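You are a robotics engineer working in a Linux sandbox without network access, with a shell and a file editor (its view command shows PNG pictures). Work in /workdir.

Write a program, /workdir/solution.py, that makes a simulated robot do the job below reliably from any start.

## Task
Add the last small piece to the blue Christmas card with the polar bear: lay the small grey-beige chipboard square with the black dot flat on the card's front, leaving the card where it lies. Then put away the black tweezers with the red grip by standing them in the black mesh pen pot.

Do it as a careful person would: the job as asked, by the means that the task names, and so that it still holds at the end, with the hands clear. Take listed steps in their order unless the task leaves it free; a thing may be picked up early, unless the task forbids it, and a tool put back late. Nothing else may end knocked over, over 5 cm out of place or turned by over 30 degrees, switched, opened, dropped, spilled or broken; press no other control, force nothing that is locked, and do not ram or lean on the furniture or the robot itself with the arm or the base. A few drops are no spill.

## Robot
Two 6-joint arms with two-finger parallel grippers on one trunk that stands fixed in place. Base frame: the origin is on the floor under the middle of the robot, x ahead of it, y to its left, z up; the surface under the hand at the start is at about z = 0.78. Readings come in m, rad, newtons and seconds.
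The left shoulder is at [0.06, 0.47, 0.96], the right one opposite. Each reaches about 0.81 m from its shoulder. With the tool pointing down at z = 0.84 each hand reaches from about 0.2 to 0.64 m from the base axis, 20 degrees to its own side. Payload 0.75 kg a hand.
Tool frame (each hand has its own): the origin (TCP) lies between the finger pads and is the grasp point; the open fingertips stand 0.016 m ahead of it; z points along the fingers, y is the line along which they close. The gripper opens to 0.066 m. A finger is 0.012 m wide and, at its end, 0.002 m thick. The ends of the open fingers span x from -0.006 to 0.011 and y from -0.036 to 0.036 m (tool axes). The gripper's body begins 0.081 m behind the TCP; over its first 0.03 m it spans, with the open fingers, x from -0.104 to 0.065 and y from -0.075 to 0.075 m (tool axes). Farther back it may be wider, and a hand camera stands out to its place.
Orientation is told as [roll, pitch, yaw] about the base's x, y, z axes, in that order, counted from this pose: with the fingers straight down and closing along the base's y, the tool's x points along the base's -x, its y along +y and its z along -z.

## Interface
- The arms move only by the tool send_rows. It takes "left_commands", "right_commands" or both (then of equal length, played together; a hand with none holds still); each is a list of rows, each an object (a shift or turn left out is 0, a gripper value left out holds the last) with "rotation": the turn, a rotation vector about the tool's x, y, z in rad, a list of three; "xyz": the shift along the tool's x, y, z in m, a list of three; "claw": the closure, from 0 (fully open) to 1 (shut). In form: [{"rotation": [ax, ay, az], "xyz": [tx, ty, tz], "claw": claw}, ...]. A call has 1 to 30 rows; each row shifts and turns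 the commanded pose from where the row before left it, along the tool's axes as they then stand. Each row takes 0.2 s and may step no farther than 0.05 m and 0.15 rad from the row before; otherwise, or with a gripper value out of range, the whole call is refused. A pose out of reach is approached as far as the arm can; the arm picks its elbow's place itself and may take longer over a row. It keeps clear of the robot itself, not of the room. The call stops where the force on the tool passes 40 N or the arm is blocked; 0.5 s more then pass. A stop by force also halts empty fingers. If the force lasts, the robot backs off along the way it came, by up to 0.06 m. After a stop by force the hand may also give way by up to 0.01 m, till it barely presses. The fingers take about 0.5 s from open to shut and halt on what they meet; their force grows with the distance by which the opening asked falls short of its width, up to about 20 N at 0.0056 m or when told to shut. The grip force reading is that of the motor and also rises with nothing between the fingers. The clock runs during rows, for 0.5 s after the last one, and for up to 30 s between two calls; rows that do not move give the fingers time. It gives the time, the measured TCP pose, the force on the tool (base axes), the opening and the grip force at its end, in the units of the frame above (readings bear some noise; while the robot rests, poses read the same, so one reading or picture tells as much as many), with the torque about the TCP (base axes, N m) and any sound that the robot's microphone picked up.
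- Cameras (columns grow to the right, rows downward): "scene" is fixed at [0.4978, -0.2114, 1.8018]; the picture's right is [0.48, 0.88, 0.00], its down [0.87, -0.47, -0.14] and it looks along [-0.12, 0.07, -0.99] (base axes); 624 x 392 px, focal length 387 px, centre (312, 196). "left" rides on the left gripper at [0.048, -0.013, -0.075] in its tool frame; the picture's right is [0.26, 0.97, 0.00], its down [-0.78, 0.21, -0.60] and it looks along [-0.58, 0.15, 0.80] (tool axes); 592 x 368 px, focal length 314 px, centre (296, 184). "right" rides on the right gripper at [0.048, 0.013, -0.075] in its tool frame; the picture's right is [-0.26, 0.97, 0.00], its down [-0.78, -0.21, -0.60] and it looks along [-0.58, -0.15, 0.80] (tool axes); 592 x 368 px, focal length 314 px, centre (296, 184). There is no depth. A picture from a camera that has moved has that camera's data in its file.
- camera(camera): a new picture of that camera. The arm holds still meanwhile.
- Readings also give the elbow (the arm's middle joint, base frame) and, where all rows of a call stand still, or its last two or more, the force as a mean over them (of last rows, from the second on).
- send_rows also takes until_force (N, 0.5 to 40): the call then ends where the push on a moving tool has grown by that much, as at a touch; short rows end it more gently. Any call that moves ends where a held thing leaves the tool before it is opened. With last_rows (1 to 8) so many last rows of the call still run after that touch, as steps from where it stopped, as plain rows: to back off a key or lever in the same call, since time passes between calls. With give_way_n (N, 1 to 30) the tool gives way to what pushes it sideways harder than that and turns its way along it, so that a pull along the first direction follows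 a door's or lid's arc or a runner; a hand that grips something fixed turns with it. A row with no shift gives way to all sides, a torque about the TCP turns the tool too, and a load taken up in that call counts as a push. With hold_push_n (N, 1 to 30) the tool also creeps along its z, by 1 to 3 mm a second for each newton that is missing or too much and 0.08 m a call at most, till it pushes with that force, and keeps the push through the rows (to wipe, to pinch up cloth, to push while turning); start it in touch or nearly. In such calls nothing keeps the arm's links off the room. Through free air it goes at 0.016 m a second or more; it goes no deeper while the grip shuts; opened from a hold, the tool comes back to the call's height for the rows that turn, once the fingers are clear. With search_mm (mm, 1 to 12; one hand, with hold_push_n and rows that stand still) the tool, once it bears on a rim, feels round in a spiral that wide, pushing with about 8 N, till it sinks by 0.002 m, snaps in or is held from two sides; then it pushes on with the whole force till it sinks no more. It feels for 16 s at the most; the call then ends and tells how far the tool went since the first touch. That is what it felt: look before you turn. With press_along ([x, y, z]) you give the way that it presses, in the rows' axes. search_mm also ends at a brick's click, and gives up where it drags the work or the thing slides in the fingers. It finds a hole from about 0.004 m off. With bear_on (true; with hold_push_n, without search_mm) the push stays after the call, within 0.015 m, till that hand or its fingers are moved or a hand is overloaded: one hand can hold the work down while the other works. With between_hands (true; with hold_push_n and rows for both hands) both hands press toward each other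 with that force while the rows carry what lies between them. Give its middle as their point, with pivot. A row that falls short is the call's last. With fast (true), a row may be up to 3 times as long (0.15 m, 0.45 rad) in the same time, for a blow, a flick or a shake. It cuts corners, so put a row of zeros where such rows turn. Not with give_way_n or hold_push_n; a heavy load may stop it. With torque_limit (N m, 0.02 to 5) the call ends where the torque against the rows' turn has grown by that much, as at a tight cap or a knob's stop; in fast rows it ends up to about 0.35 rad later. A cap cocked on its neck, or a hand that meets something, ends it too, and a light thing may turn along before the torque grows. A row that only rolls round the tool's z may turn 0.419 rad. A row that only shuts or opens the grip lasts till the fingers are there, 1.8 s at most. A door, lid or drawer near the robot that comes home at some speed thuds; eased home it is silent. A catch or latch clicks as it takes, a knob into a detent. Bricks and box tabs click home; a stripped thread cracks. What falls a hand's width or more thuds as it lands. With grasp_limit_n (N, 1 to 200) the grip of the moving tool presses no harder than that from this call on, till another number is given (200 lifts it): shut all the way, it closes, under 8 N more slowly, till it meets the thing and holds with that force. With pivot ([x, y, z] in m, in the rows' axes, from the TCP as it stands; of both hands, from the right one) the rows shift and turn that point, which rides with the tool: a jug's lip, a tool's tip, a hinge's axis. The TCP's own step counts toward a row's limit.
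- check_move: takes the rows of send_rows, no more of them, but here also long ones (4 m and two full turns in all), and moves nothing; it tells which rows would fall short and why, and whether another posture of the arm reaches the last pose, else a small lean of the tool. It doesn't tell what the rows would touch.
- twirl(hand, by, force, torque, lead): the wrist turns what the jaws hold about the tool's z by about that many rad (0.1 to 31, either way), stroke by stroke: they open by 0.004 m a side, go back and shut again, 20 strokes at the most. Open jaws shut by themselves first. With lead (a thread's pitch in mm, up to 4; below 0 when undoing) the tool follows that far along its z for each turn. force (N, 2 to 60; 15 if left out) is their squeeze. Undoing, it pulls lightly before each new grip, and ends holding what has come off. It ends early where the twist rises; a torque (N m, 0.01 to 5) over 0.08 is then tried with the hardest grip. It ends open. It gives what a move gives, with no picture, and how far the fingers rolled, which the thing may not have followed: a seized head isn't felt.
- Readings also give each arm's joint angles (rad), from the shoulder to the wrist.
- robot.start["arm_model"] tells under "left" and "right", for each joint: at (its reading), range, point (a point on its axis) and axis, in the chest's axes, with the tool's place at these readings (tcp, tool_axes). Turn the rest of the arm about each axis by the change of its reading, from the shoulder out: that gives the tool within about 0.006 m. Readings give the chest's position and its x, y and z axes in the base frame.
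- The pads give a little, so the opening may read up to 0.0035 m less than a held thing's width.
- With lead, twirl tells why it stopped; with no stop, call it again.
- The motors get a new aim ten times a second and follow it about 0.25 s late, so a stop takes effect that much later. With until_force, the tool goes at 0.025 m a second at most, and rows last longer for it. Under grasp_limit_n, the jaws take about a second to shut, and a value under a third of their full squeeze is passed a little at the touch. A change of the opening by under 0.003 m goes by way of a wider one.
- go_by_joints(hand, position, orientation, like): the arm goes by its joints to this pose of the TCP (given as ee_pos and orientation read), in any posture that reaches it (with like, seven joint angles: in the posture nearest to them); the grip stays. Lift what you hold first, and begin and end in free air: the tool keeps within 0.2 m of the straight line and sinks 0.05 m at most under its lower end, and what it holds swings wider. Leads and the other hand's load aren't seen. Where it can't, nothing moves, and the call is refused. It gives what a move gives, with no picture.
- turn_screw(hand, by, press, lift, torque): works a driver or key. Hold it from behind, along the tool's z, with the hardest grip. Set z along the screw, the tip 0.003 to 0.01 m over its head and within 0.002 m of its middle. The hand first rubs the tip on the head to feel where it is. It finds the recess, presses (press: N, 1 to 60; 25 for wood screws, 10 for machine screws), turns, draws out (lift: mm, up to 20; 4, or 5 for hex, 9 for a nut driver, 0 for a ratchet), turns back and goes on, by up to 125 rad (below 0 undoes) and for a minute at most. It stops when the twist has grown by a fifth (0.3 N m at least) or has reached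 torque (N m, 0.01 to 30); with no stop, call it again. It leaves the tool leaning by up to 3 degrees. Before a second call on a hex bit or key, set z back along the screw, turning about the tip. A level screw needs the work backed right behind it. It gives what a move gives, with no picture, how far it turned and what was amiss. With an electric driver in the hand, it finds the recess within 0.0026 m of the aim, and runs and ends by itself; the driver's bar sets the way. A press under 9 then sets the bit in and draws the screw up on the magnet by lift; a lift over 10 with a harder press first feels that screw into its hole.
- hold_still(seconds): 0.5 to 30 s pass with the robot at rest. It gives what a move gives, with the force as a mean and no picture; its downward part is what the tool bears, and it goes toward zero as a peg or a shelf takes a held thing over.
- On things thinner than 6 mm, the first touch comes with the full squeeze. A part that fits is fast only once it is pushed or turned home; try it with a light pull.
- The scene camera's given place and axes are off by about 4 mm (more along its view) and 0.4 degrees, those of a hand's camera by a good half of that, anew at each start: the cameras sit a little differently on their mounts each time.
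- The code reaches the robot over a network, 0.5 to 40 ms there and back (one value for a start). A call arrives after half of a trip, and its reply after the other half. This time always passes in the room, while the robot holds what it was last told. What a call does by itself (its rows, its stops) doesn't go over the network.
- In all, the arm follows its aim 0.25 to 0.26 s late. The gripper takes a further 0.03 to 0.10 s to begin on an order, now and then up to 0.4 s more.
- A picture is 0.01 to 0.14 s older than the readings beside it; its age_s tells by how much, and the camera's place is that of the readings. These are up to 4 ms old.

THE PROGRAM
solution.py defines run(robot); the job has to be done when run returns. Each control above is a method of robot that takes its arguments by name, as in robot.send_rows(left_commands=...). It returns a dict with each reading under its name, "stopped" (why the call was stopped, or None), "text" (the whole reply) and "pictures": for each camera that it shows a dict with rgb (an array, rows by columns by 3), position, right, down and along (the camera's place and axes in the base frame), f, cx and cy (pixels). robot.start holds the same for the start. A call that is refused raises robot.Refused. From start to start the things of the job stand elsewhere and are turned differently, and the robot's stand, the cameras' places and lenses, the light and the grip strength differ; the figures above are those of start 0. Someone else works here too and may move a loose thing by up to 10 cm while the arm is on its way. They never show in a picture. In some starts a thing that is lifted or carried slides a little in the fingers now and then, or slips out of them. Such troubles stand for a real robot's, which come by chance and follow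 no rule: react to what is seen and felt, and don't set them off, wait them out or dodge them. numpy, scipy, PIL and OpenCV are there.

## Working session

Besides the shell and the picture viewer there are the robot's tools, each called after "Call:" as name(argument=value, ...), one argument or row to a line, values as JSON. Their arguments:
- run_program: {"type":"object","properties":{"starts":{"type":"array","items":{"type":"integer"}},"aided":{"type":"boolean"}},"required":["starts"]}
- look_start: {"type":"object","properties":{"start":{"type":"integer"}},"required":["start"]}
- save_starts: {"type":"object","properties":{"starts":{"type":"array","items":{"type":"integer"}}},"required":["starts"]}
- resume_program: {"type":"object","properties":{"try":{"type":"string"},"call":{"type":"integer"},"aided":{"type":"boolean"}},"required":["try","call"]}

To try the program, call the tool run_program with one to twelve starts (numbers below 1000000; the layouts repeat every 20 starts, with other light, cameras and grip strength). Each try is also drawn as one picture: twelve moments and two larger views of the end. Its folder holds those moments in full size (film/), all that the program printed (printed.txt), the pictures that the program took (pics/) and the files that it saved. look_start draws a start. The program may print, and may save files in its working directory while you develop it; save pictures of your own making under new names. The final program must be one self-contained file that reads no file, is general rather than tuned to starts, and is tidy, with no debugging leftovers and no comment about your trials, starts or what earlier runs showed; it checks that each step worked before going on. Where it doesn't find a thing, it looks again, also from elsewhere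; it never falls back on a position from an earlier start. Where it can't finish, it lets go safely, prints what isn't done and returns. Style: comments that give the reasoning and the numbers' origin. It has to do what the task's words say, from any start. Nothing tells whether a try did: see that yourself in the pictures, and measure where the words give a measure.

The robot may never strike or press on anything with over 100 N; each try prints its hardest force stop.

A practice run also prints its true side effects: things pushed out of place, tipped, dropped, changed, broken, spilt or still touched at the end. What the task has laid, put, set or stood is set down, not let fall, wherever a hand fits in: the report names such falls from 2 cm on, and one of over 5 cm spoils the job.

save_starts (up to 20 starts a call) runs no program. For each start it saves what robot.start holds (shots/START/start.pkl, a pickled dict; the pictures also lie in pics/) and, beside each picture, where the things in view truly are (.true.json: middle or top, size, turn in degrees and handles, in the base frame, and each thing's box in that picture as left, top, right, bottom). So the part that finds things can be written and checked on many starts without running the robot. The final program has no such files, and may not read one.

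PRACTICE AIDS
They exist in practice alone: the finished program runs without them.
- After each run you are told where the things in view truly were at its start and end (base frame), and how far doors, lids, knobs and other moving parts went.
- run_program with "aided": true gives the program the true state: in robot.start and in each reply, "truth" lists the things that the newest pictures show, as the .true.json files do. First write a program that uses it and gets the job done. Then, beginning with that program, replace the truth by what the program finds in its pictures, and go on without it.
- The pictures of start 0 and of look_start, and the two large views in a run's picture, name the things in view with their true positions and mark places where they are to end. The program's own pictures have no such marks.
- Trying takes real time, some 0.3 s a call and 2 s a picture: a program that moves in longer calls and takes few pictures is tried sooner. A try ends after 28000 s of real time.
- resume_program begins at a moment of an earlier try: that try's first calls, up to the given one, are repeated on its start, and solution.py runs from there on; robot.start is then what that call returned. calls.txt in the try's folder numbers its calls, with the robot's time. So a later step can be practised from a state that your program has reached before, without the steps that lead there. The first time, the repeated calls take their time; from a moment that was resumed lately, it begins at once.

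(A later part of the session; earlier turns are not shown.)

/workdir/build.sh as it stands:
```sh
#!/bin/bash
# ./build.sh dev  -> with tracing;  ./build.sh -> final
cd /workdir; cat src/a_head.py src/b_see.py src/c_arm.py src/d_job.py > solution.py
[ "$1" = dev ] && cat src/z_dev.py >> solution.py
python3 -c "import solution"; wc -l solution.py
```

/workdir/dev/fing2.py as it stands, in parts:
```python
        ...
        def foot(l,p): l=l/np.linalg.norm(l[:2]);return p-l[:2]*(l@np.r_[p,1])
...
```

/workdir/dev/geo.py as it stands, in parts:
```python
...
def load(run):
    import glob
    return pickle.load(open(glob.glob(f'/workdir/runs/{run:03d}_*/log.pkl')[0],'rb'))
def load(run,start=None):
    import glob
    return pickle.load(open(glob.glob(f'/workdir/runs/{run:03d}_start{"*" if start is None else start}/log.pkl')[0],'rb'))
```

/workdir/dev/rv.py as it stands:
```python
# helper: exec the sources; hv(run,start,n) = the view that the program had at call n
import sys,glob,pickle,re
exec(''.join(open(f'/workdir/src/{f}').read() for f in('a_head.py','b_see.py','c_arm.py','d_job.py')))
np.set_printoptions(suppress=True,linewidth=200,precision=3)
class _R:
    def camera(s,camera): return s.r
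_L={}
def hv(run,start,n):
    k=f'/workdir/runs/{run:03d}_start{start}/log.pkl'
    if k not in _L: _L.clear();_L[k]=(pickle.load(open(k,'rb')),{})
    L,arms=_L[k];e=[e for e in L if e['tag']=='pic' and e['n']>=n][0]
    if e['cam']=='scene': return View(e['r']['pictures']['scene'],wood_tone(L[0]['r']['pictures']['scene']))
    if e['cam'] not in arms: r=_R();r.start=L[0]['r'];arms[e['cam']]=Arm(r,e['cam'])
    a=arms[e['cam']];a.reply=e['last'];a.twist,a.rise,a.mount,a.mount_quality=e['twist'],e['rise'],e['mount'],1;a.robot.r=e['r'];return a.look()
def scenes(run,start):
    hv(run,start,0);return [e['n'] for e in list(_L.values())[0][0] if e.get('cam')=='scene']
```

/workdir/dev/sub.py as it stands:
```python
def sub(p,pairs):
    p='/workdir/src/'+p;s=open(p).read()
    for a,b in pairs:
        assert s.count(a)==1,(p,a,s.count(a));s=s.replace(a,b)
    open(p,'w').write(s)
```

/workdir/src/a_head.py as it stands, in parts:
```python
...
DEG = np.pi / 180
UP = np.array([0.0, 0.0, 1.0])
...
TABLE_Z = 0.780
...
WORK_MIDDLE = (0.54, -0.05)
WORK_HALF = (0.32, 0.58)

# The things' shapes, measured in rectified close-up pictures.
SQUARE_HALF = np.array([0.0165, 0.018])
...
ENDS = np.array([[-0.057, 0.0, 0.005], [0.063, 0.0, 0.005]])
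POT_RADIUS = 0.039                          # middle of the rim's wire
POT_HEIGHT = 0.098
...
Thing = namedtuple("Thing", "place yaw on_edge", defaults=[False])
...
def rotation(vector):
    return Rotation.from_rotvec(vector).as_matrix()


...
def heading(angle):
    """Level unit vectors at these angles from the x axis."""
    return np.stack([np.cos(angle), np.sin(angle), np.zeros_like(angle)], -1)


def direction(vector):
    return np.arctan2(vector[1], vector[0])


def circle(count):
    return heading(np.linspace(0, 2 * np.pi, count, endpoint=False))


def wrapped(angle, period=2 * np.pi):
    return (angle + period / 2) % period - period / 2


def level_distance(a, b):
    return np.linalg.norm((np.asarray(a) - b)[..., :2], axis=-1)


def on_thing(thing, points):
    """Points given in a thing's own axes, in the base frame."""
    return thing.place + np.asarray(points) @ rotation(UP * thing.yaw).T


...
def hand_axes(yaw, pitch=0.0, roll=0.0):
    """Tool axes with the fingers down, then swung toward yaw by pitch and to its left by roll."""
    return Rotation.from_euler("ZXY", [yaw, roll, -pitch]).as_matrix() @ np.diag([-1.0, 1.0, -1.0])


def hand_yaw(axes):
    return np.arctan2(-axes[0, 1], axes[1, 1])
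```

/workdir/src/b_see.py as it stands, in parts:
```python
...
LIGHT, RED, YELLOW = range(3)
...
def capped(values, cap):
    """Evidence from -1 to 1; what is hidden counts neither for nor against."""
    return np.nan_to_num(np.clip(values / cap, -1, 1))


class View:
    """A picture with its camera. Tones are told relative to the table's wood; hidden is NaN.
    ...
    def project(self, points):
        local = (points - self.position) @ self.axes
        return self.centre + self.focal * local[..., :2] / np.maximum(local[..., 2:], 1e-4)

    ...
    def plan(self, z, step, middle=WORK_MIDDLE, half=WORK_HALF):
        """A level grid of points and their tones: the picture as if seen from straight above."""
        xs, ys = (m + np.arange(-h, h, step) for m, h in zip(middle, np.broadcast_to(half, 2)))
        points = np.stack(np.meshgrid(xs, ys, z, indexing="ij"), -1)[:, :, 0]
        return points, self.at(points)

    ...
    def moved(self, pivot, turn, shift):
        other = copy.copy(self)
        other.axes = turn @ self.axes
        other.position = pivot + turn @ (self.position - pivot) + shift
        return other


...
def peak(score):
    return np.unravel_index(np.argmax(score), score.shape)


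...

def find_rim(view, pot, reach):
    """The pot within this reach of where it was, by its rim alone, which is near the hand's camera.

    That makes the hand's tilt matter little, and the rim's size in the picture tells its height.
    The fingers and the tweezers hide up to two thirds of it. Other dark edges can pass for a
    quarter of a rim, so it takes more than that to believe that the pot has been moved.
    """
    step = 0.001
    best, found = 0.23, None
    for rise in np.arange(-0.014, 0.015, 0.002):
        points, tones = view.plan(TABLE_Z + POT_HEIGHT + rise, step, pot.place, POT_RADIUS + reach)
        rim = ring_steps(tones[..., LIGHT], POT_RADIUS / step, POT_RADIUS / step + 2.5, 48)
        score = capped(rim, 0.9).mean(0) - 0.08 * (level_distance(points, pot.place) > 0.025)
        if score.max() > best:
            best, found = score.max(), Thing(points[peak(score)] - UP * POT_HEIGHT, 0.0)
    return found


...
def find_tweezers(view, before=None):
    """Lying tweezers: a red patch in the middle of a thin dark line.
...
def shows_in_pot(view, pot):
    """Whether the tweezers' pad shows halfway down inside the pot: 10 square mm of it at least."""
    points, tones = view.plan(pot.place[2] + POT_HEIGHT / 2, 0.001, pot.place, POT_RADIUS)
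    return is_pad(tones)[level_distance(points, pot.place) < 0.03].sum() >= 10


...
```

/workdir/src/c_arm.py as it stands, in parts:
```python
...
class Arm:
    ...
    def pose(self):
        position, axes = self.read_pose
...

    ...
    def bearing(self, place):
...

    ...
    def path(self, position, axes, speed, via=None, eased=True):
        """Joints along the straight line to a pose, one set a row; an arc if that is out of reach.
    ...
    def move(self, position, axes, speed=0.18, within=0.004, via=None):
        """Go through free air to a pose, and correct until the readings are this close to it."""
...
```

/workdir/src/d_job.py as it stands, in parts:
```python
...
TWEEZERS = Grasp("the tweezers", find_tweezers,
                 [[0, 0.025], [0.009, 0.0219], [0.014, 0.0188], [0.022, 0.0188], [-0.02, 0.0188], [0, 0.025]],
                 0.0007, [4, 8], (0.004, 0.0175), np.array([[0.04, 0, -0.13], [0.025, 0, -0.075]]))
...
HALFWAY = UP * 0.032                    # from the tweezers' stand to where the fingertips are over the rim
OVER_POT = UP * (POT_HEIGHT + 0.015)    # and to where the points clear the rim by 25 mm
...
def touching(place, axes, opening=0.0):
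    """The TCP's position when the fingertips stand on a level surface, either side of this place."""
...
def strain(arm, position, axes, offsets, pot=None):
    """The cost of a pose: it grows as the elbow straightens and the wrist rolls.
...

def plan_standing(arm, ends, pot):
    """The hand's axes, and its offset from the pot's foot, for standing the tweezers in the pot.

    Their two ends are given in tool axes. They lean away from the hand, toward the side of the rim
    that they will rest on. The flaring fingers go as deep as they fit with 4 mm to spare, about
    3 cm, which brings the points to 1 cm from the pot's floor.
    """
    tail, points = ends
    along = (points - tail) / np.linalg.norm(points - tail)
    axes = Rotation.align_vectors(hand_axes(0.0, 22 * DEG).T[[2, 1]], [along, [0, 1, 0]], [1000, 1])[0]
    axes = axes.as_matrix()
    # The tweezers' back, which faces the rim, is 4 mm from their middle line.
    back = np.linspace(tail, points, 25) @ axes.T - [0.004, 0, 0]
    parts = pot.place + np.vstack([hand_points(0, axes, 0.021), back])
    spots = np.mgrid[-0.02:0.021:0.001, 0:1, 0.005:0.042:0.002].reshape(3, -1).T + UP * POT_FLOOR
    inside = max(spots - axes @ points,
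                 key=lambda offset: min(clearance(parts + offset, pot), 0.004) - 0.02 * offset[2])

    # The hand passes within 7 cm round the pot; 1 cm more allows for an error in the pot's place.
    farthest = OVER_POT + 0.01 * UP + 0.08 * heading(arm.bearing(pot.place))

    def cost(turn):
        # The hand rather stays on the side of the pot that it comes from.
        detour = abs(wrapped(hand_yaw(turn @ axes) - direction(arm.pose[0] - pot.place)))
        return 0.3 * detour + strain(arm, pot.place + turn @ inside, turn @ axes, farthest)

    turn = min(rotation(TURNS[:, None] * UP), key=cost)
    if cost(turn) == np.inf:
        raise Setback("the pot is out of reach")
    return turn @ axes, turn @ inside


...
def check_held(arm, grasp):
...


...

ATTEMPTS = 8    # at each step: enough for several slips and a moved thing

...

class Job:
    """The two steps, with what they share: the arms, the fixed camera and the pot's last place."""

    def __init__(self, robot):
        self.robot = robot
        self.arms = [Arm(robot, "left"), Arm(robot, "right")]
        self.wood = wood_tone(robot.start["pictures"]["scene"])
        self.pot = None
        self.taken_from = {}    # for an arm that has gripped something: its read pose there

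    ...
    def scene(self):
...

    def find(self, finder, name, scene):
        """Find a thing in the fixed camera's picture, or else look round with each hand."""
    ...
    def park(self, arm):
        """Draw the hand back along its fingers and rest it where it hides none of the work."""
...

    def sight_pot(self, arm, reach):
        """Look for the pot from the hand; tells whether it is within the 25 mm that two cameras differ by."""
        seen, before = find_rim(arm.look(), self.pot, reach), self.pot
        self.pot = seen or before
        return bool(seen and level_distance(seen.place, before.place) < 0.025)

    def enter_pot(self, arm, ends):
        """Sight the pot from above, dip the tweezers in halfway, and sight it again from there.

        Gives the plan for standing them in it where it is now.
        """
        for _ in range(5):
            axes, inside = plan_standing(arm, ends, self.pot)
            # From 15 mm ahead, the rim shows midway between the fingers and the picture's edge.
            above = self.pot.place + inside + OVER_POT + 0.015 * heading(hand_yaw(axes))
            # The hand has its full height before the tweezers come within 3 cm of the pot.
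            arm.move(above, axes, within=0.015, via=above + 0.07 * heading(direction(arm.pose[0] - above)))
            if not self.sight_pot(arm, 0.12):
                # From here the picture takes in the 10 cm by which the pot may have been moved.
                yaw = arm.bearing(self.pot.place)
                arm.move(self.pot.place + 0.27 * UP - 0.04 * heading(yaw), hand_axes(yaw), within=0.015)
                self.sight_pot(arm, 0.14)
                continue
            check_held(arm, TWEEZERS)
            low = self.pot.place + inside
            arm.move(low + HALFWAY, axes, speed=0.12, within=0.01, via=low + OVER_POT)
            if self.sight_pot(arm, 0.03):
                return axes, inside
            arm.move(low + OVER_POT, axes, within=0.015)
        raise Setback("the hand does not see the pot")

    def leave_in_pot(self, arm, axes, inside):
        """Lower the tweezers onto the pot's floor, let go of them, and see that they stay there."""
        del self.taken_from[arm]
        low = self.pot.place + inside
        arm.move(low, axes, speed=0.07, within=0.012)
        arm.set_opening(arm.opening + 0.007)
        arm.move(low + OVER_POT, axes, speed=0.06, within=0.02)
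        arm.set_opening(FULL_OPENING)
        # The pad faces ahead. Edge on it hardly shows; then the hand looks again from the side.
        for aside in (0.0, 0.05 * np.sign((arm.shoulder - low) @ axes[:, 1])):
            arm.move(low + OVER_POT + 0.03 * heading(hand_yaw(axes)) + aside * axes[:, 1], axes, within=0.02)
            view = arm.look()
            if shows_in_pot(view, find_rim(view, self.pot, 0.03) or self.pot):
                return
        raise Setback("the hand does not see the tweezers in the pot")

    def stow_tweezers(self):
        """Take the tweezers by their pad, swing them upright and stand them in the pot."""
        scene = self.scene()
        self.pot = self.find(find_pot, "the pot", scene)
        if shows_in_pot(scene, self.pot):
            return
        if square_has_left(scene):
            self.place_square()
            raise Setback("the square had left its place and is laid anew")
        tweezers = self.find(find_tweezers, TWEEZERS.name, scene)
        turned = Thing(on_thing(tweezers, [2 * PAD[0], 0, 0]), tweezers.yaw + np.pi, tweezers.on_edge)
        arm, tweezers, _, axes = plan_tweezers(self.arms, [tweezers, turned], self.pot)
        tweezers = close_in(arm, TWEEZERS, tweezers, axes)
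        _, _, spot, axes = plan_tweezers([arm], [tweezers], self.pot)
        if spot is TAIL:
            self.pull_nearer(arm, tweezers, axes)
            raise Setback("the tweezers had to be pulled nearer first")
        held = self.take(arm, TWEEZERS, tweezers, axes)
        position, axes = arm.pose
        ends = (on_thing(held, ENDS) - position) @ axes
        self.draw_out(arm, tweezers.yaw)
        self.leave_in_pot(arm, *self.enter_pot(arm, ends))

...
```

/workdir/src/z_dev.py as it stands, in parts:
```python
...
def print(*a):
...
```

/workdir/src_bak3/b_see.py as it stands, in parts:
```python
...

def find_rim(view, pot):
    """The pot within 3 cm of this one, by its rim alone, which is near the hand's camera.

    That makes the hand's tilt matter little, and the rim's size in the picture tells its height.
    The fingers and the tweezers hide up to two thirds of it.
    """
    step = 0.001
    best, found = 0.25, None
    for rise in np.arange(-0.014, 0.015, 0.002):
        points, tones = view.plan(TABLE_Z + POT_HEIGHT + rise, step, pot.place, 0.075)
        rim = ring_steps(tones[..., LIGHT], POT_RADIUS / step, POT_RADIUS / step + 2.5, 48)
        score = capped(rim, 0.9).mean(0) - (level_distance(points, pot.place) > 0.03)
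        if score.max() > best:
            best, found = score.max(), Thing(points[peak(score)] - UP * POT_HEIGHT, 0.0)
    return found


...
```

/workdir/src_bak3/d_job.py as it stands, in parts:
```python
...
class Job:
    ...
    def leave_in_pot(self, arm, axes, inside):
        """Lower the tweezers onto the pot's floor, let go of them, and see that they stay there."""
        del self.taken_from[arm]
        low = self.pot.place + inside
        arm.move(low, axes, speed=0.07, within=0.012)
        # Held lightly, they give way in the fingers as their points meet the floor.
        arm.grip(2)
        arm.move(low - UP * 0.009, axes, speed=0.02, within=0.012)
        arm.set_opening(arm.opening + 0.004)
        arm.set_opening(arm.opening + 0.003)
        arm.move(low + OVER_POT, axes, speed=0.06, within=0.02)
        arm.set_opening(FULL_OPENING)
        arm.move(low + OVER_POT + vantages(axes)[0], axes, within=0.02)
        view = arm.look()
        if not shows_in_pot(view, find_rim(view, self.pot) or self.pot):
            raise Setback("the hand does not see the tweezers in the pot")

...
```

View /tmp/a.png

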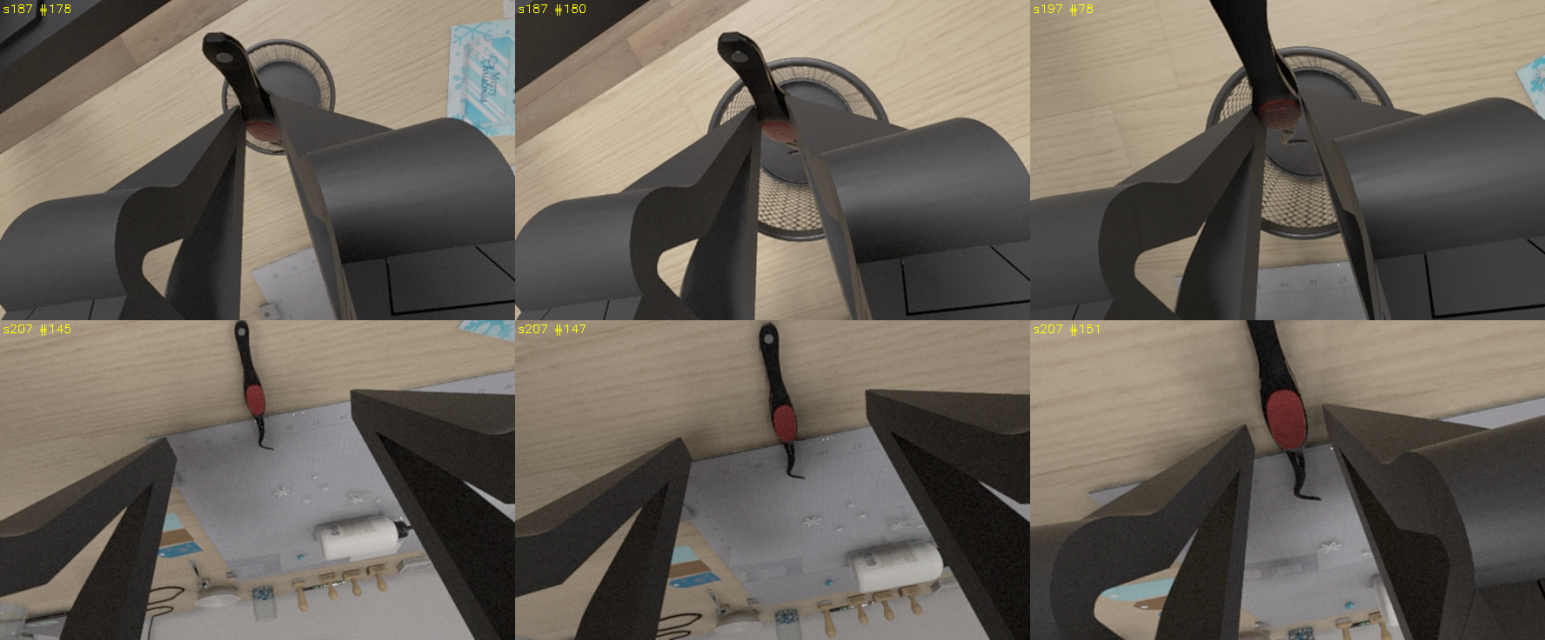

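```bash
cd /workdir && cat > /tmp/t.py <<'EOF'
exec(open('/workdir/dev/rv.py').read())
R=pickle.load(open('/tmp/rimS.pkl','rb'))
for k in (0,0.2,0.3,0.4):
  for kind in('above','half'):
    rows=[]
    for e in R:
        if e['kind']!=kind: continue
        S=np.float32(e['S'])-k*np.float32(e['V']);Q=np.float32(e['Q']);p=peak(S)
        far=level_distance(Q,Q[p])>0.015
        rows.append((S[p],S[far].max(),(Q[p]*1e3).round().astype(int).tolist(),e['name'],np.linalg.norm(Q[p]-Q[peak(e['S'])])*1e3))
    rows.sort(key=lambda r:r[0])
    print(k,kind,'false',np.percentile([r[1] for r in rows],[50,90,100]),'true(other)',np.percentile([r[0] for r in rows if '207' not in r[3]],[0,10,50]),'changed',[(r[3],r[2]) for r in rows if r[4]>4])
    if k in(0.3,): print('    ',[('%.2f/%.2f'%r[:2],r[2]) for r in rows if ':207:' in r[3]])
EOF
python /tmp/t.py
```

```text
0 above false [0.202 0.283 0.359] true(other) [0.285 0.366 0.504] changed []
0 half false [0.157 0.189 0.24 ] true(other) [0.298 0.437 0.494] changed []
0.2 above false [0.093 0.146 0.213] true(other) [0.162 0.231 0.379] changed [('67:207:163', [-9, -8, 8]), ('30:125:60', [0, 9, 6]), ('38:151:58', [-8, 4, 14]), ('46:166:78', [-7, 2, -12]), ('30:134:114', [4, -2, 2]), ('67:207:286', [-4, 1, 0]), ('30:130:86', [-4, -2, 8]), ('64:202:65', [0, -10, 2])]
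0.2 half false [0.065 0.091 0.143] true(other) [0.231 0.341 0.385] changed [('67:207:229', [0, -2, -2]), ('67:207:175', [-1, 2, 6]), ('67:207:235', [2, 2, -2]), ('67:207:246', [1, -4, -12])]
0.3 above false [0.033 0.083 0.14 ] true(other) [0.104 0.169 0.316] changed [('67:207:163', [-9, -8, 8]), ('30:125:60', [0, 9, 6]), ('38:151:58', [-8, 4, 14]), ('46:166:78', [-7, 2, -12]), ('30:134:114', [4, -2, 2]), ('67:207:286', [-4, 1, 0]), ('30:130:86', [-4, -2, 8]), ('64:202:65', [0, -10, 2])]
     [('0.09/0.03', [-9, -8, 8]), ('0.09/0.03', [-10, -12, -10]), ('0.10/0.03', [-9, -8, 8]), ('0.14/0.06', [4, -5, 0]), ('0.14/0.06', [-5, 2, 2]), ('0.15/0.11', [1, 6, 0]), ('0.15/0.05', [1, -3, -8]), ('0.16/0.09', [-1, -5, 2]), ('0.16/0.06', [-2, 2, 6]), ('0.18/0.05', [-4, 3, -4]), ('0.18/0.08', [2, -4, -6]), ('0.20/0.06', [-4, 1, 0])]
0.3 half false [0.025 0.052 0.112] true(other) [0.198 0.291 0.331] changed [('67:207:229', [0, -2, -2]), ('67:207:175', [-1, 2, 6]), ('67:207:235', [2, 2, -2]), ('67:207:246', [1, -4, -12])]
     [('0.08/0.06', [0, -2, -2]), ('0.09/0.07', [-2, 5, -14]), ('0.10/0.08', [-1, 2, 6]), ('0.10/0.07', [2, -3, -4]), ('0.11/0.05', [2, 2, -2]), ('0.12/0.05', [1, -4, -12]), ('0.12/0.04', [1, -3, 2]), ('0.13/0.05', [-4, -1, -8]), ('0.15/0.06', [1, -5, 4])]
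0.4 above false [-0.021  0.024  0.081] true(other) [0.046 0.104 0.253] changed [('30:125:60', [0, 9, 6]), ('38:151:58', [-8, 4, 14]), ('46:166:78', [-7, 2, -12]), ('67:207:163', [-9, -8, 8]), ('67:207:282', [-9, -8, 8]), ('46:169:55', [-10, 3, 6]), ('30:127:59', [-5, -1, 14]), ('30:134:114', [4, -2, 2]), ('30:130:86', [-4, -2, 8]), ('67:207:286', [-4, 1, 0]), ('64:202:65', [0, -10, 2])]
0.4 half false [-0.007  0.029  0.081] true(other) [0.165 0.243 0.277] changed [('67:207:229', [0, -2, -2]), ('67:207:180', [1, 0, -2]), ('67:207:175', [0, 3, 4]), ('67:207:235', [3, -1, -10]), ('67:207:246', [1, -4, -12])]
```

```bash
cd /workdir && cat dev/tpotreach.py; cat dev/tfuzz.py | head -60; cat res.sh src/z_res.py
```

```text
from tplan import *
F=Fake();F.start=pickle.load(open(f'/workdir/shots/0/start.pkl','rb'));J=Job(F);a=J.arms[1]
ax=hand_axes(68*DEG,42*DEG,-8*DEG);tw=Thing(np.array([.687,-.196,.786]),68*DEG);pos=touching(tw.place,ax,.026);ends=(on_thing(tw,ENDS)-pos)@ax
a.reply=dict(a.reply,right_ee_pos=[.65,-.32,.865])
for x in np.arange(.24,.57,.04):
    o=[]
    for y in np.arange(-.5,-.13,.04):
        try: o.append('%4d'%round(hand_yaw(plan_standing(a,ends,Thing(np.array([x,y,.78]),0))[0])/DEG))
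        except Setback: o.append('   -')
    print('%.2f'%x,*o)
import sys,pickle,copy,warnings,traceback
sys.path.insert(0,'/workdir')
warnings.simplefilter('error')
from solution import *
st=pickle.load(open('/workdir/shots/0/start.pkl','rb'))
rng=np.random.default_rng(0)
for cam in ('scene','right','left'):
  pic=st['pictures'][cam]; wood=wood_tone(pic)
  for name,rgb in dict(same=pic['rgb'],black=pic['rgb']*0,white=pic['rgb']*0+255,noise=rng.integers(0,255,pic['rgb'].shape),flip=pic['rgb'][::-1].copy(),nan=None).items():
    v=View(dict(pic,rgb=pic['rgb'] if rgb is None else rgb),wood)
    if rgb is None: v.tones[:]=np.nan
    T=Thing(np.array([.4,-.3,.78]),0.); M=Thing(np.array([.4,-.3,.786]),0.)
    v2=v.moved(v.position,np.eye(3),np.array([.02,0,-.04]))
    for fn,f in dict(sq=lambda:find_square(v),card=lambda:find_card(v),cardb=lambda:find_card(v,T),pot=lambda:find_pot(v),rim=lambda:find_rim(v,T,.03),tw=lambda:find_tweezers(v),twb=lambda:find_tweezers(v,T),inpot=lambda:shows_in_pot(v,T),
        lev=lambda:level_error((v,v2),(v.position,v2.position),(T.place,T.place)),levm=lambda:level_error((View(pic,wood),v2),(v.position,v2.position),(np.array([.65,-.1,.786]),)*2),hand=lambda:handover_place(v)).items():
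        try: f()
        except Setback: pass
        except BaseException as e: print(cam,name,fn,repr(e)[:100],traceback.extract_tb(e.__traceback__)[2:][0].lineno if len(traceback.extract_tb(e.__traceback__))>2 else '', [fr.name for fr in traceback.extract_tb(e.__traceback__) if 'solution' in fr.filename])
#!/bin/bash
# res.sh RUNDIR [step]
cd /workdir; ./build.sh dev >/dev/null; sed -e s/RUNDIR/$1/ -e s/stow_tweezers/${2:-stow_tweezers}/ src/z_res.py >> solution.py
def _run(robot):
    now = robot.start
    LOG[0]["r"] = robot.start = pickle.load(open("/workdir/runs/RUNDIR/log.pkl", "rb"))[0]["r"]
    job = Job(robot)
    for arm in job.arms:
        arm.reply = now; arm.command = arm.joints + arm.model.lag(arm.joints)[0]; arm.adrift = True
    job.attempt(job.stow_tweezers)
    job.tidy_up()
```

```bash
cd /workdir && cp -r src src_bak11 && cat > /tmp/e.py <<'EOF'
import sys;sys.path.insert(0,'/workdir/dev')
from sub import sub
sub('b_see.py',[('''    The fingers and the tweezers hide up to two thirds of it. Other dark edges can pass for a
    quarter of a rim, so it takes more than that to believe that the pot has been moved.
    """
    step = 0.001
    best, found = 0.23, None
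''','''    The fingers hide up to four fifths of it; of the rest, well over 40 % has to be a dark edge.
    Other edges seldom score over 0.03 and up to 0.08, so a moved pot has to score more than that.
    """
    step = 0.001
    best, found = 0.04, None
'''),('''        score = capped(rim, 0.9).mean(0) - 0.08 * (level_distance(points, pot.place) > 0.025)
''','''        score = (capped(rim, 0.9) - 0.4 * np.isfinite(rim)).mean(0)
        # A short arc fits a range of heights about equally well; then the likelier one wins.
        score -= 0.06 * (level_distance(points, pot.place) > 0.025) + abs(TABLE_Z + rise - pot.place[2])
'''),('10 square mm of it','12 square mm of it'),('.sum() >= 10','.sum() >= 12')])
sub('d_job.py',[('''    """The hand's axes, and its offset from the pot's foot, for standing the tweezers in the pot.

    Their two ends are given in tool axes. They lean away from the hand, toward the side of the rim
    that they will rest on. The flaring fingers go as deep as they fit with 4 mm to spare, about
    3 cm, which brings the points to 1 cm from the pot's floor.
''','''    """The hand's axes for standing the tweezers in the pot, whose two ends are given in tool axes.

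    They lean away from the hand, toward the side of the rim that they will rest on. The flaring
    fingers go as deep as they fit with 4 mm to spare, about 3 cm, which brings the points to 1 cm
    from the pot's floor. Gives too, from the pot's foot, the hand's place then and where it looks from.
'''),('''
    # The hand passes within 7 cm round the pot; 1 cm more allows for an error in the pot's place.
    farthest = OVER_POT + 0.01 * UP + 0.08 * heading(arm.bearing(pot.place))

    def cost(turn):
        # The hand rather stays on the side of the pot that it comes from.
        detour = abs(wrapped(hand_yaw(turn @ axes) - direction(arm.pose[0] - pot.place)))
        return 0.3 * detour + strain(arm, pot.place + turn @ inside, turn @ axes, farthest)
''','''    # The camera sees most of the rim when the fingertips just cover its far edge.
    sight = axes @ (arm.mount * [1, 0, 1])
    lookout = [0.9 * POT_RADIUS, 0, POT_HEIGHT] + sight * (inside[2] + OVER_POT[2] - POT_HEIGHT) / sight[2]
    # The pot may prove to stand this much higher and farther off.
    margin = 0.01 * UP + 0.02 * heading(arm.bearing(pot.place))

    def cost(turn):
        # The hand rather stays on the side of the pot that it comes from.
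        detour = abs(wrapped(hand_yaw(turn @ axes) - direction(arm.wrist - pot.place)))
        passed = margin + np.array([way_in(arm, pot), turn @ (lookout - inside), OVER_POT])
        return 0.3 * detour + strain(arm, pot.place + turn @ inside, turn @ axes, passed)
'''),('''    return turn @ axes, turn @ inside
''','''    return turn @ axes, turn @ inside, turn @ lookout
'''),('''def plan_standing(''','''def way_in(arm, pot):
    """From the tweezers' stand: where they have their full height, still 3 cm short of the rim."""
    return OVER_POT + 0.08 * heading(direction(arm.pose[0] - pot.place))


def plan_standing('''),
('''            axes, inside = plan_standing(arm, ends, self.pot)
            # From 15 mm ahead, the rim shows midway between the fingers and the picture's edge.
            above = self.pot.place + inside + OVER_POT + 0.015 * heading(hand_yaw(axes))
            # The hand has its full height before the tweezers come within 3 cm of the pot.
            arm.move(above, axes, within=0.015, via=above + 0.07 * heading(direction(arm.pose[0] - above)))
''','''            axes, inside, lookout = plan_standing(arm, ends, self.pot)
            arm.move(self.pot.place + lookout, axes, within=0.015,
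                     via=self.pot.place + inside + way_in(arm, self.pot))
'''),('''        if shows_in_pot(scene, self.pot):
            return
''','''        if is_stowed(scene, self.pot):
            return
'''),('''class Job:
''','''def is_stowed(scene, pot):
    """Whether the tweezers show in the pot and not beside it: a colour fringe can pass for their pad."""
    lying = find_tweezers(scene)
    # Standing in the pot, they can look as if they lay up to 2 cm outside its foot.
    return shows_in_pot(scene, pot) and not (lying and level_distance(lying.place, pot.place) > 0.06)


class Job:
'''),('ATTEMPTS = 8    #','ATTEMPTS = 10   #')])
EOF
python /tmp/e.py; cat > /tmp/t.py <<'EOF'
exec(open('/workdir/dev/rv.py').read())
from multiprocessing import Pool
cv2.setNumThreads(1)
def unpack(d):
    v=View.__new__(View);v.__dict__.update(d);v.tones=v.tones.astype('float32');return v
def one(f):
    out=[]
    for e in pickle.load(open(f,'rb')):
        r=find_rim(unpack(e.pop('v')),Thing(e['pot'],0),dict(half=.03,after=.03,above=.12,wide=.14)[e['kind']])
        out.append({**e,'new':r and (r.place,)})
    return out
if __name__=='__main__':
    with Pool(2) as p: R=sum(p.map(one,sorted(glob.glob('/tmp/rim/*.pkl')),1),[])
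    for e in R:
        a,b=e['found'],e['new']
        if not a or not b or np.linalg.norm(a[0]-b[0])>0.0045: print(e['name'],e['kind'],a and ((a[0]-e['pot'])*1e3).round(),b and ((b[0]-e['pot'])*1e3).round())
EOF
OMP_NUM_THREADS=1 python /tmp/t.py
```

```text
30:125:60 above [ 8. -9.  2.] [ 0. 10.  2.]
30:130:86 above [-5. -2.  2.] [-4. -2.  8.]
30:134:114 above [ 3. -2. -6.] [ 4. -2.  2.]
38:151:58 above [13. -1.  4.] None
46:161:61 above [  5.   3. -12.] [ 9.  1. -2.]
46:166:78 above [  8.  -3. -14.] [-8.  3.  0.]
46:169:55 above [10. -1. -6.] [-10.   3.   6.]
67:207:163 above None [-9. -8.  8.]
67:207:169 half None [ 1. -3.  2.]
67:207:175 half None [0. 3. 4.]
67:207:178 above [-2.  2.  6.] [-1.  4.  2.]
67:207:180 half None [ 1.  0. -2.]
67:207:186 half None [ 3.  0. -2.]
67:207:223 above None [-9. -8.  8.]
67:207:225 wide [ -8. -11.   6.] None
67:207:229 half None [ 0. -2. -2.]
67:207:235 half None [ 2.  2. -2.]
67:207:240 half None [-4. -1. -8.]
67:207:246 half None [  1.  -4. -12.]
67:207:282 above None [-9. -9.  6.]
67:207:284 wide [-8. -9.  2.] None
67:207:286 above [-5.  4. -8.] [-4.  1.  0.]
```

```bash
cd /workdir && cat > /tmp/t.py <<'EOF'
exec(open('/workdir/dev/rv.py').read())
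from multiprocessing import Pool
cv2.setNumThreads(1)
def unpack(d):
    v=View.__new__(View);v.__dict__.update(d);v.tones=v.tones.astype('float32');return v
VAR=[(k,th) for th in(-9,-1.2,-0.8) for k in(0.3,0.4,0.5)]
def one(f):
    out=[]
    for e in pickle.load(open(f,'rb')):
        view=unpack(e.pop('v'));S=[];V={th:[] for _,th in VAR};Q=[];step=0.001
        for rise in np.arange(-0.014, 0.015, 0.002):
            points, tones = view.plan(TABLE_Z + POT_HEIGHT + rise, step, e['found'][0] if e['found'] else e['pot'], POT_RADIUS + dict(half=.034,after=.034,above=.06,wide=.1)[e['kind']])
            l=tones[...,LIGHT]
            def sh(o): return cv2.warpAffine(l,np.float32([[1,0,-o[1]],[0,1,-o[0]]]),l.shape[::-1],borderValue=np.nan)[43:-43,43:-43]
            o=np.array([sh(w*41.5) for w in circle(48)]);i=np.array([sh(w*39) for w in circle(48)]);rim=o-i
            S.append(capped(rim, 0.9).mean(0));Q.append(points[43:-43,43:-43]-UP*POT_HEIGHT-e['pot'])
            for th in V: V[th].append((np.maximum(o,i)>th).mean(0))
        Q=np.array(Q);res={}
        for k,th in VAR:
            s=np.array(S)-k*np.array(V[th]);p=peak(s);res[k,th]=(s[p],s[level_distance(Q,Q[p])>0.015].max(),Q[p])
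        out.append({**e,'res':res})
    return out
if __name__=='__main__':
    with Pool(2) as p: R=sum(p.map(one,sorted(glob.glob('/tmp/rim/*.pkl')),1),[])
    for var in VAR:
        print(var)
        for kind in('above','half','wide','after'):
            E=[e for e in R if e['kind']==kind];r=np.array([e['res'][var][:2] for e in E])
            print('  ',kind,len(r),'true',np.sort(r[:,0])[:5],'false',np.sort(r[:,1])[-4:],'margin',np.sort(r[:,0]-r[:,1])[:3],[e['name'] for e in E if level_distance(e['res'][var][2],e['res'][0.4,-9][2])>0.005])
EOF
OMP_NUM_THREADS=1 python /tmp/t.py
```

```text
(0.3, -9)
   above 109 true [0.091 0.094 0.097 0.104 0.106] false [0.118 0.125 0.125 0.14 ] margin [0.001 0.015 0.016] ['46:169:55']
   half 105 true [0.08  0.092 0.102 0.102 0.107] false [0.081 0.083 0.088 0.112] margin [0.019 0.022 0.023] ['67:207:180']
   wide 3 true [0.094 0.113 0.207] false [0.085 0.097 0.113] margin [0.008 0.016 0.094] ['67:207:225', '67:207:284']
   after 99 true [0.397 0.465 0.466 0.471 0.474] false [0.015 0.021 0.027 0.033] margin [0.398 0.451 0.465] []
(0.4, -9)
   above 109 true [0.046 0.05  0.051 0.064 0.064] false [0.065 0.067 0.068 0.081] margin [0.016 0.025 0.025] []
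   half 105 true [0.055 0.071 0.081 0.082 0.086] false [0.046 0.06  0.068 0.081] margin [0.01  0.014 0.021] []
   wide 3 true [0.037 0.04  0.115] false [0.019 0.036 0.05 ] margin [0.001 0.021 0.065] []
   after 99 true [0.334 0.372 0.387 0.388 0.397] false [-0.028 -0.023 -0.023 -0.015] margin [0.367 0.421 0.436] []
(0.5, -9)
   above 109 true [-0.01  -0.006  0.009  0.015  0.02 ] false [0.033 0.034 0.036 0.056] margin [0.008 0.009 0.01 ] ['46:166:78']
   half 105 true [0.033 0.052 0.059 0.062 0.063] false [0.037 0.046 0.052 0.054] margin [0.    0.01  0.016] ['67:207:229']
   wide 3 true [0.01  0.015 0.023] false [0.009 0.01  0.01 ] margin [0.002 0.004 0.013] ['67:207:225', '67:207:284']
   after 99 true [0.272 0.28  0.306 0.308 0.319] false [-0.069 -0.067 -0.063 -0.063] margin [0.335 0.392 0.407] []
(0.3, -1.2)
   above 109 true [0.126 0.132 0.148 0.162 0.166] false [0.165 0.169 0.178 0.189] margin [0.002 0.004 0.016] ['67:207:163', '67:207:223', '67:207:282']
   half 105 true [0.095 0.119 0.12  0.122 0.124] false [0.119 0.12  0.131 0.131] margin [0.003 0.025 0.028] ['67:207:180']
   wide 3 true [0.158 0.163 0.3  ] false [0.135 0.152 0.181] margin [0.011 0.023 0.119] ['67:207:225', '67:207:284']
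   after 99 true [0.397 0.466 0.474 0.477 0.477] false [0.029 0.039 0.041 0.064] margin [0.392 0.436 0.446] []
(0.4, -1.2)
   above 109 true [0.106 0.109 0.115 0.135 0.149] false [0.138 0.142 0.144 0.152] margin [0.003 0.004 0.008] ['30:128:57', '67:207:163', '67:207:223', '67:207:238', '67:207:282']
   half 105 true [0.087 0.097 0.105 0.106 0.111] false [0.084 0.108 0.11  0.11 ] margin [0.006 0.028 0.036] ['67:207:180']
   wide 3 true [0.108 0.119 0.24 ] false [0.1   0.107 0.142] margin [0.001 0.019 0.098] ['67:207:225', '67:207:284']
   after 99 true [0.334 0.387 0.388 0.396 0.397] false [-0.006 -0.003  0.003  0.027] margin [0.358 0.395 0.411] []
(0.5, -1.2)
   above 109 true [0.085 0.086 0.089 0.108 0.12 ] false [0.121 0.128 0.135 0.148] margin [0.    0.001 0.004] ['30:128:57', '30:132:54', '67:207:163', '67:207:223', '67:207:238', '67:207:282']
   half 105 true [0.078 0.079 0.087 0.09  0.091] false [0.078 0.085 0.097 0.097] margin [0.014 0.026 0.028] ['67:207:180']
   wide 3 true [0.091 0.102 0.18 ] false [0.067 0.092 0.102] margin [0.01  0.024 0.077] ['67:207:225', '67:207:284']
   after 99 true [0.272 0.301 0.308 0.317 0.319] false [-0.04  -0.039 -0.034 -0.011] margin [0.321 0.354 0.371] []
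(0.3, -0.8)
   above 109 true [0.14  0.145 0.162 0.174 0.175] false [0.186 0.189 0.19  0.199] margin [0.002 0.002 0.009] ['46:166:78', '67:207:163', '67:207:223', '67:207:238', '67:207:282']
   half 105 true [0.118 0.119 0.12  0.125 0.134] false [0.126 0.129 0.143 0.15 ] margin [0.005 0.007 0.024] []
   wide 3 true [0.221 0.232 0.357] false [0.135 0.174 0.188] margin [0.057 0.085 0.169] ['67:207:225', '67:207:284']
   after 99 true [0.416 0.466 0.474 0.477 0.477] false [0.058 0.067 0.07  0.071] margin [0.366 0.423 0.428] []
(0.4, -0.8)
   above 109 true [0.125 0.126 0.135 0.149 0.151] false [0.159 0.173 0.178 0.181] margin [0.    0.001 0.009] ['30:128:57', '46:166:78', '67:207:163', '67:207:167', '67:207:223', '67:207:227', '67:207:238', '67:207:282']
   half 105 true [0.105 0.106 0.106 0.111 0.119] false [0.112 0.117 0.127 0.133] margin [0.007 0.017 0.023] []
   wide 3 true [0.177 0.194 0.328] false [0.119 0.145 0.15 ] margin [0.049 0.058 0.178] ['67:207:225', '67:207:284']
   after 99 true [0.359 0.387 0.396 0.397 0.398] false [0.031 0.035 0.038 0.046] margin [0.328 0.381 0.384] []
(0.5, -0.8)
   above 109 true [0.107 0.108 0.111 0.12  0.132] false [0.146 0.147 0.171 0.179] margin [0.002 0.003 0.005] ['30:128:57', '46:166:78', '67:207:163', '67:207:167', '67:207:178', '67:207:223', '67:207:227', '67:207:238', '67:207:282', '67:207:286']
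   half 105 true [0.09  0.091 0.096 0.104 0.105] false [0.096 0.116 0.117 0.117] margin [0.009 0.021 0.023] []
   wide 3 true [0.133 0.157 0.298] false [0.102 0.116 0.118] margin [0.031 0.041 0.18 ] ['67:207:225', '67:207:284']
   after 99 true [0.304 0.308 0.317 0.319 0.32 ] false [0.004 0.009 0.013 0.021] margin [0.291 0.331 0.339] []
```

```bash
cd /workdir && cat > /tmp/t.py <<'EOF'
exec(open('/workdir/dev/rv.py').read())
ims=[]
for run,start,n in((38,151,58),(46,166,78),(46,169,55),(67,207,169),(64,202,65),(60,187,180)):
    v=hv(run,start,n);l=v.tones[...,LIGHT];g=np.nan_to_num(np.exp(l*.7)*190).clip(0,255).astype('uint8');im=np.dstack([g]*3);im[np.isnan(l)]=(90,0,0)
    e=[e for e in pickle.load(open(f'/tmp/rim/{run:03d}_start{start}.pkl','rb')) if e['name'].endswith(f':{n}')][0]
    r=find_rim(v,Thing(e['pot'],0),0.03)
    if r:
        for p in v.project(r.place+UP*POT_HEIGHT+circle(48)*POT_RADIUS): cv2.circle(im,tuple(p.round().astype(int).tolist()),1,(0,255,0),-1)
    ims.append(im[:,100:500])
cv2.imwrite('/tmp/a.png',cv2.resize(np.vstack([np.hstack(ims[:3]),np.hstack(ims[3:])]),None,fx=1.2,fy=1.2))
EOF
python /tmp/t.py
```

```text
(no output)
```

View /tmp/a.png

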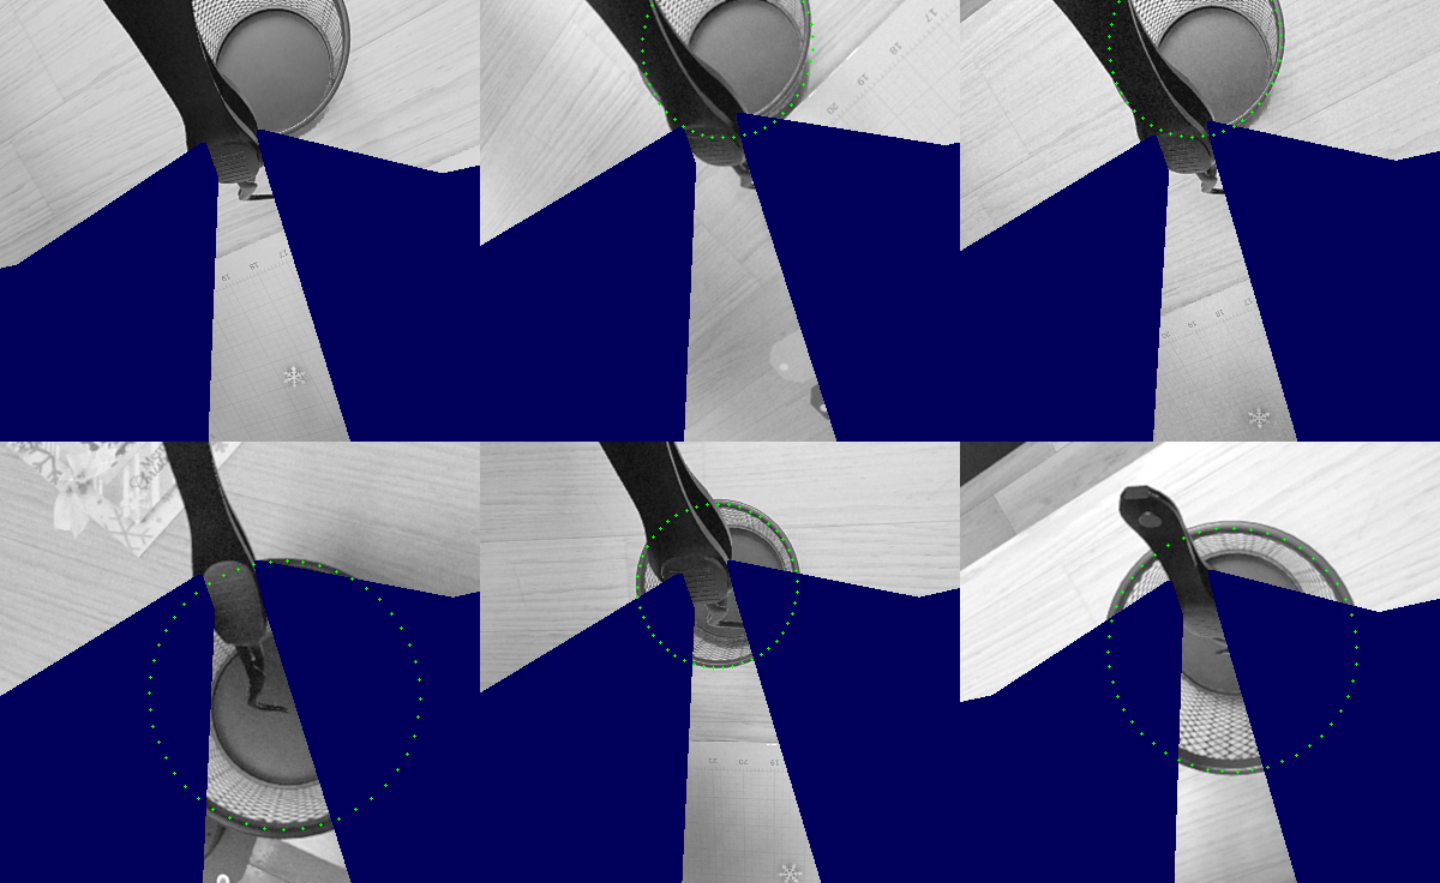

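```bash
cd /workdir && cat > /tmp/e.py <<'EOF'
import sys;sys.path.insert(0,'/workdir/dev')
from sub import sub
sub('b_see.py',[('''def find_rim(view, pot, reach):
    """The pot within this reach of where it was, by its rim alone, which is near the hand's camera.
''','''def find_rim(view, pot):
    """The pot within 11 cm of where it was, by its rim alone, which is near the hand's camera.
'''),('POT_RADIUS + reach)','POT_RADIUS + 0.11)'),('pot.place) > 0.025) + abs','pot.place) > SAME_PLACE) + abs')])
sub('a_head.py',[('''WORK_HALF = (0.32, 0.58)
''','''WORK_HALF = (0.32, 0.58)
SAME_PLACE = 0.025  # by this much two cameras may differ about the place of a thing that has not moved
''')])
sub('d_job.py',[('''    def sight_pot(self, arm, reach):
        """Look for the pot from the hand; tells whether it is within the 25 mm that two cameras differ by."""
        seen, before = find_rim(arm.look(), self.pot, reach), self.pot
        self.pot = seen or before
        return bool(seen and level_distance(seen.place, before.place) < 0.025)
''','''    def sight_pot(self, arm):
        """Look for the pot from the hand. Gives how far off its last place it shows; infinity if nowhere."""
        seen, before = find_rim(arm.look(), self.pot), self.pot
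        self.pot = seen or before
        return level_distance(seen.place, before.place) if seen else np.inf
'''),('''            if not self.sight_pot(arm, 0.12):
                # From here the picture takes in the 10 cm by which the pot may have been moved.
                yaw = arm.bearing(self.pot.place)
                arm.move(self.pot.place + 0.27 * UP - 0.04 * heading(yaw), hand_axes(yaw), within=0.015)
                self.sight_pot(arm, 0.14)
                continue
            check_held(arm, TWEEZERS)
            low = self.pot.place + inside
            arm.move(low + HALFWAY, axes, speed=0.12, within=0.01, via=low + OVER_POT)
            if self.sight_pot(arm, 0.03):
                return axes, inside
            arm.move(low + OVER_POT, axes, within=0.015)
''','''            shift = self.sight_pot(arm)
            if shift < SAME_PLACE:
                check_held(arm, TWEEZERS)
                low = self.pot.place + inside
                arm.move(low + HALFWAY, axes, speed=0.12, within=0.01, via=low + OVER_POT)
                if self.sight_pot(arm) < SAME_PLACE:
                    return axes, inside
                arm.move(low + OVER_POT, axes, within=0.015)
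            elif shift == np.inf:
                self.park(arm)
                self.pot = self.find(find_pot, "the pot", self.scene())
'''),('find_rim(view, self.pot, 0.03)','find_rim(view, self.pot)')])
EOF
python /tmp/e.py; cat > dev/tpotreach.py <<'EOF'
exec(open('/workdir/dev/rv.py').read())
F=_R();F.start=pickle.load(open(f'/workdir/shots/0/start.pkl','rb'));J=Job(F);a=J.arms[1]
for pitch,roll in((42,-8),(34,-8),(26,0),(10,0)):
    ax=hand_axes(68*DEG,pitch*DEG,roll*DEG);tw=Thing(np.array([.687,-.196,.786]),68*DEG);pos=touching(tw.place,ax,.026);ends=(on_thing(tw,ENDS)-pos)@ax
    a.reply=dict(a.reply,right_ee_pos=[.65,-.32,.865])
    axes,inside,look=plan_standing(a,ends,Thing(np.array([.4,-.3,.78]),0));Rz=rotation(UP*hand_yaw(axes))
    print(pitch,'inside',inside@Rz,'lookout',look@Rz)
    for x in np.arange(.26,.57,.06):
        o=[]
        for y in np.arange(-.5,-.1,.05):
            try: o.append('%4d'%round(hand_yaw(plan_standing(a,ends,Thing(np.array([x,y,.78]),0))[0])/DEG))
            except Setback: o.append('   -')
        print('%.2f'%x,*o)
EOF
python dev/tpotreach.py
```

```text
42 inside [-0.009  0.     0.087] lookout [0.023 0.    0.2  ]
0.26   30   15   15    0    0  -15  -15  -15
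0.32   30   15   15    0    0  -15  -15  -30
0.38   30   30   15   15    0  -15  -15  -30
0.44   45   45   60  -45  -45  -45  -45  -60
0.50   75   90  105  -90  -90  -90  -90  -90
0.56  105  120  135  165 -135 -120 -120 -120
34 inside [-0.009  0.     0.089] lookout [0.038 0.    0.202]
0.26   30   15   15    0    0  -15  -15  -15
0.32   30   15   15    0    0  -15  -15  -30
0.38   30   45   60  -30  -30  -30  -30  -30
0.44   60   60   75  -45  -45  -45  -60  -60
0.50   75   90  105  -90  -90  -90  -75  -75
0.56  105  120  135  150 -120 -105 -105 -105
26 inside [-0.014 -0.     0.094] lookout [0.053 0.    0.207]
0.26   30   15   15    0    0  -15  -15  -15
0.32   30   45  -30  -30  -30  -15  -15  -30
0.38   60   60   75  -45  -45  -45  -30  -30
0.44   60   75   75  -60  -60  -60  -60  -60
0.50   75   90  105  105  -90  -75  -75  -75
0.56  105  120  120  135 -105 -105 -105 -105
10 inside [-0.019  0.     0.103] lookout [0.091 0.    0.216]
0.26   60   75  -60  -45  -45  -30  -30  -30
0.32   75   90  -60  -60  -45  -45  -45  -45
0.38   75   90   90  -60  -60  -45  -45  -45
0.44   75   90   90  -75  -60  -60  -60  -60
0.50   90   90  105  -75  -75  -75  -75  -75
0.56  105  105  120  135 -105 -105  -90  -90
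```

```bash
cd /workdir && cat > /tmp/e.py <<'EOF'
import sys;sys.path.insert(0,'/workdir/dev')
from sub import sub
sub('d_job.py',[('''    # The camera sees most of the rim when the fingertips just cover its far edge.
''','''    # The rim shows on all sides of the fingertips when the TCP covers the middle of its far half.
'''),('[0.9 * POT_RADIUS, 0, POT_HEIGHT]','[POT_RADIUS / 2, 0, POT_HEIGHT]')])
EOF
python /tmp/e.py; ./build.sh dev
```

```text
1504 solution.py
```

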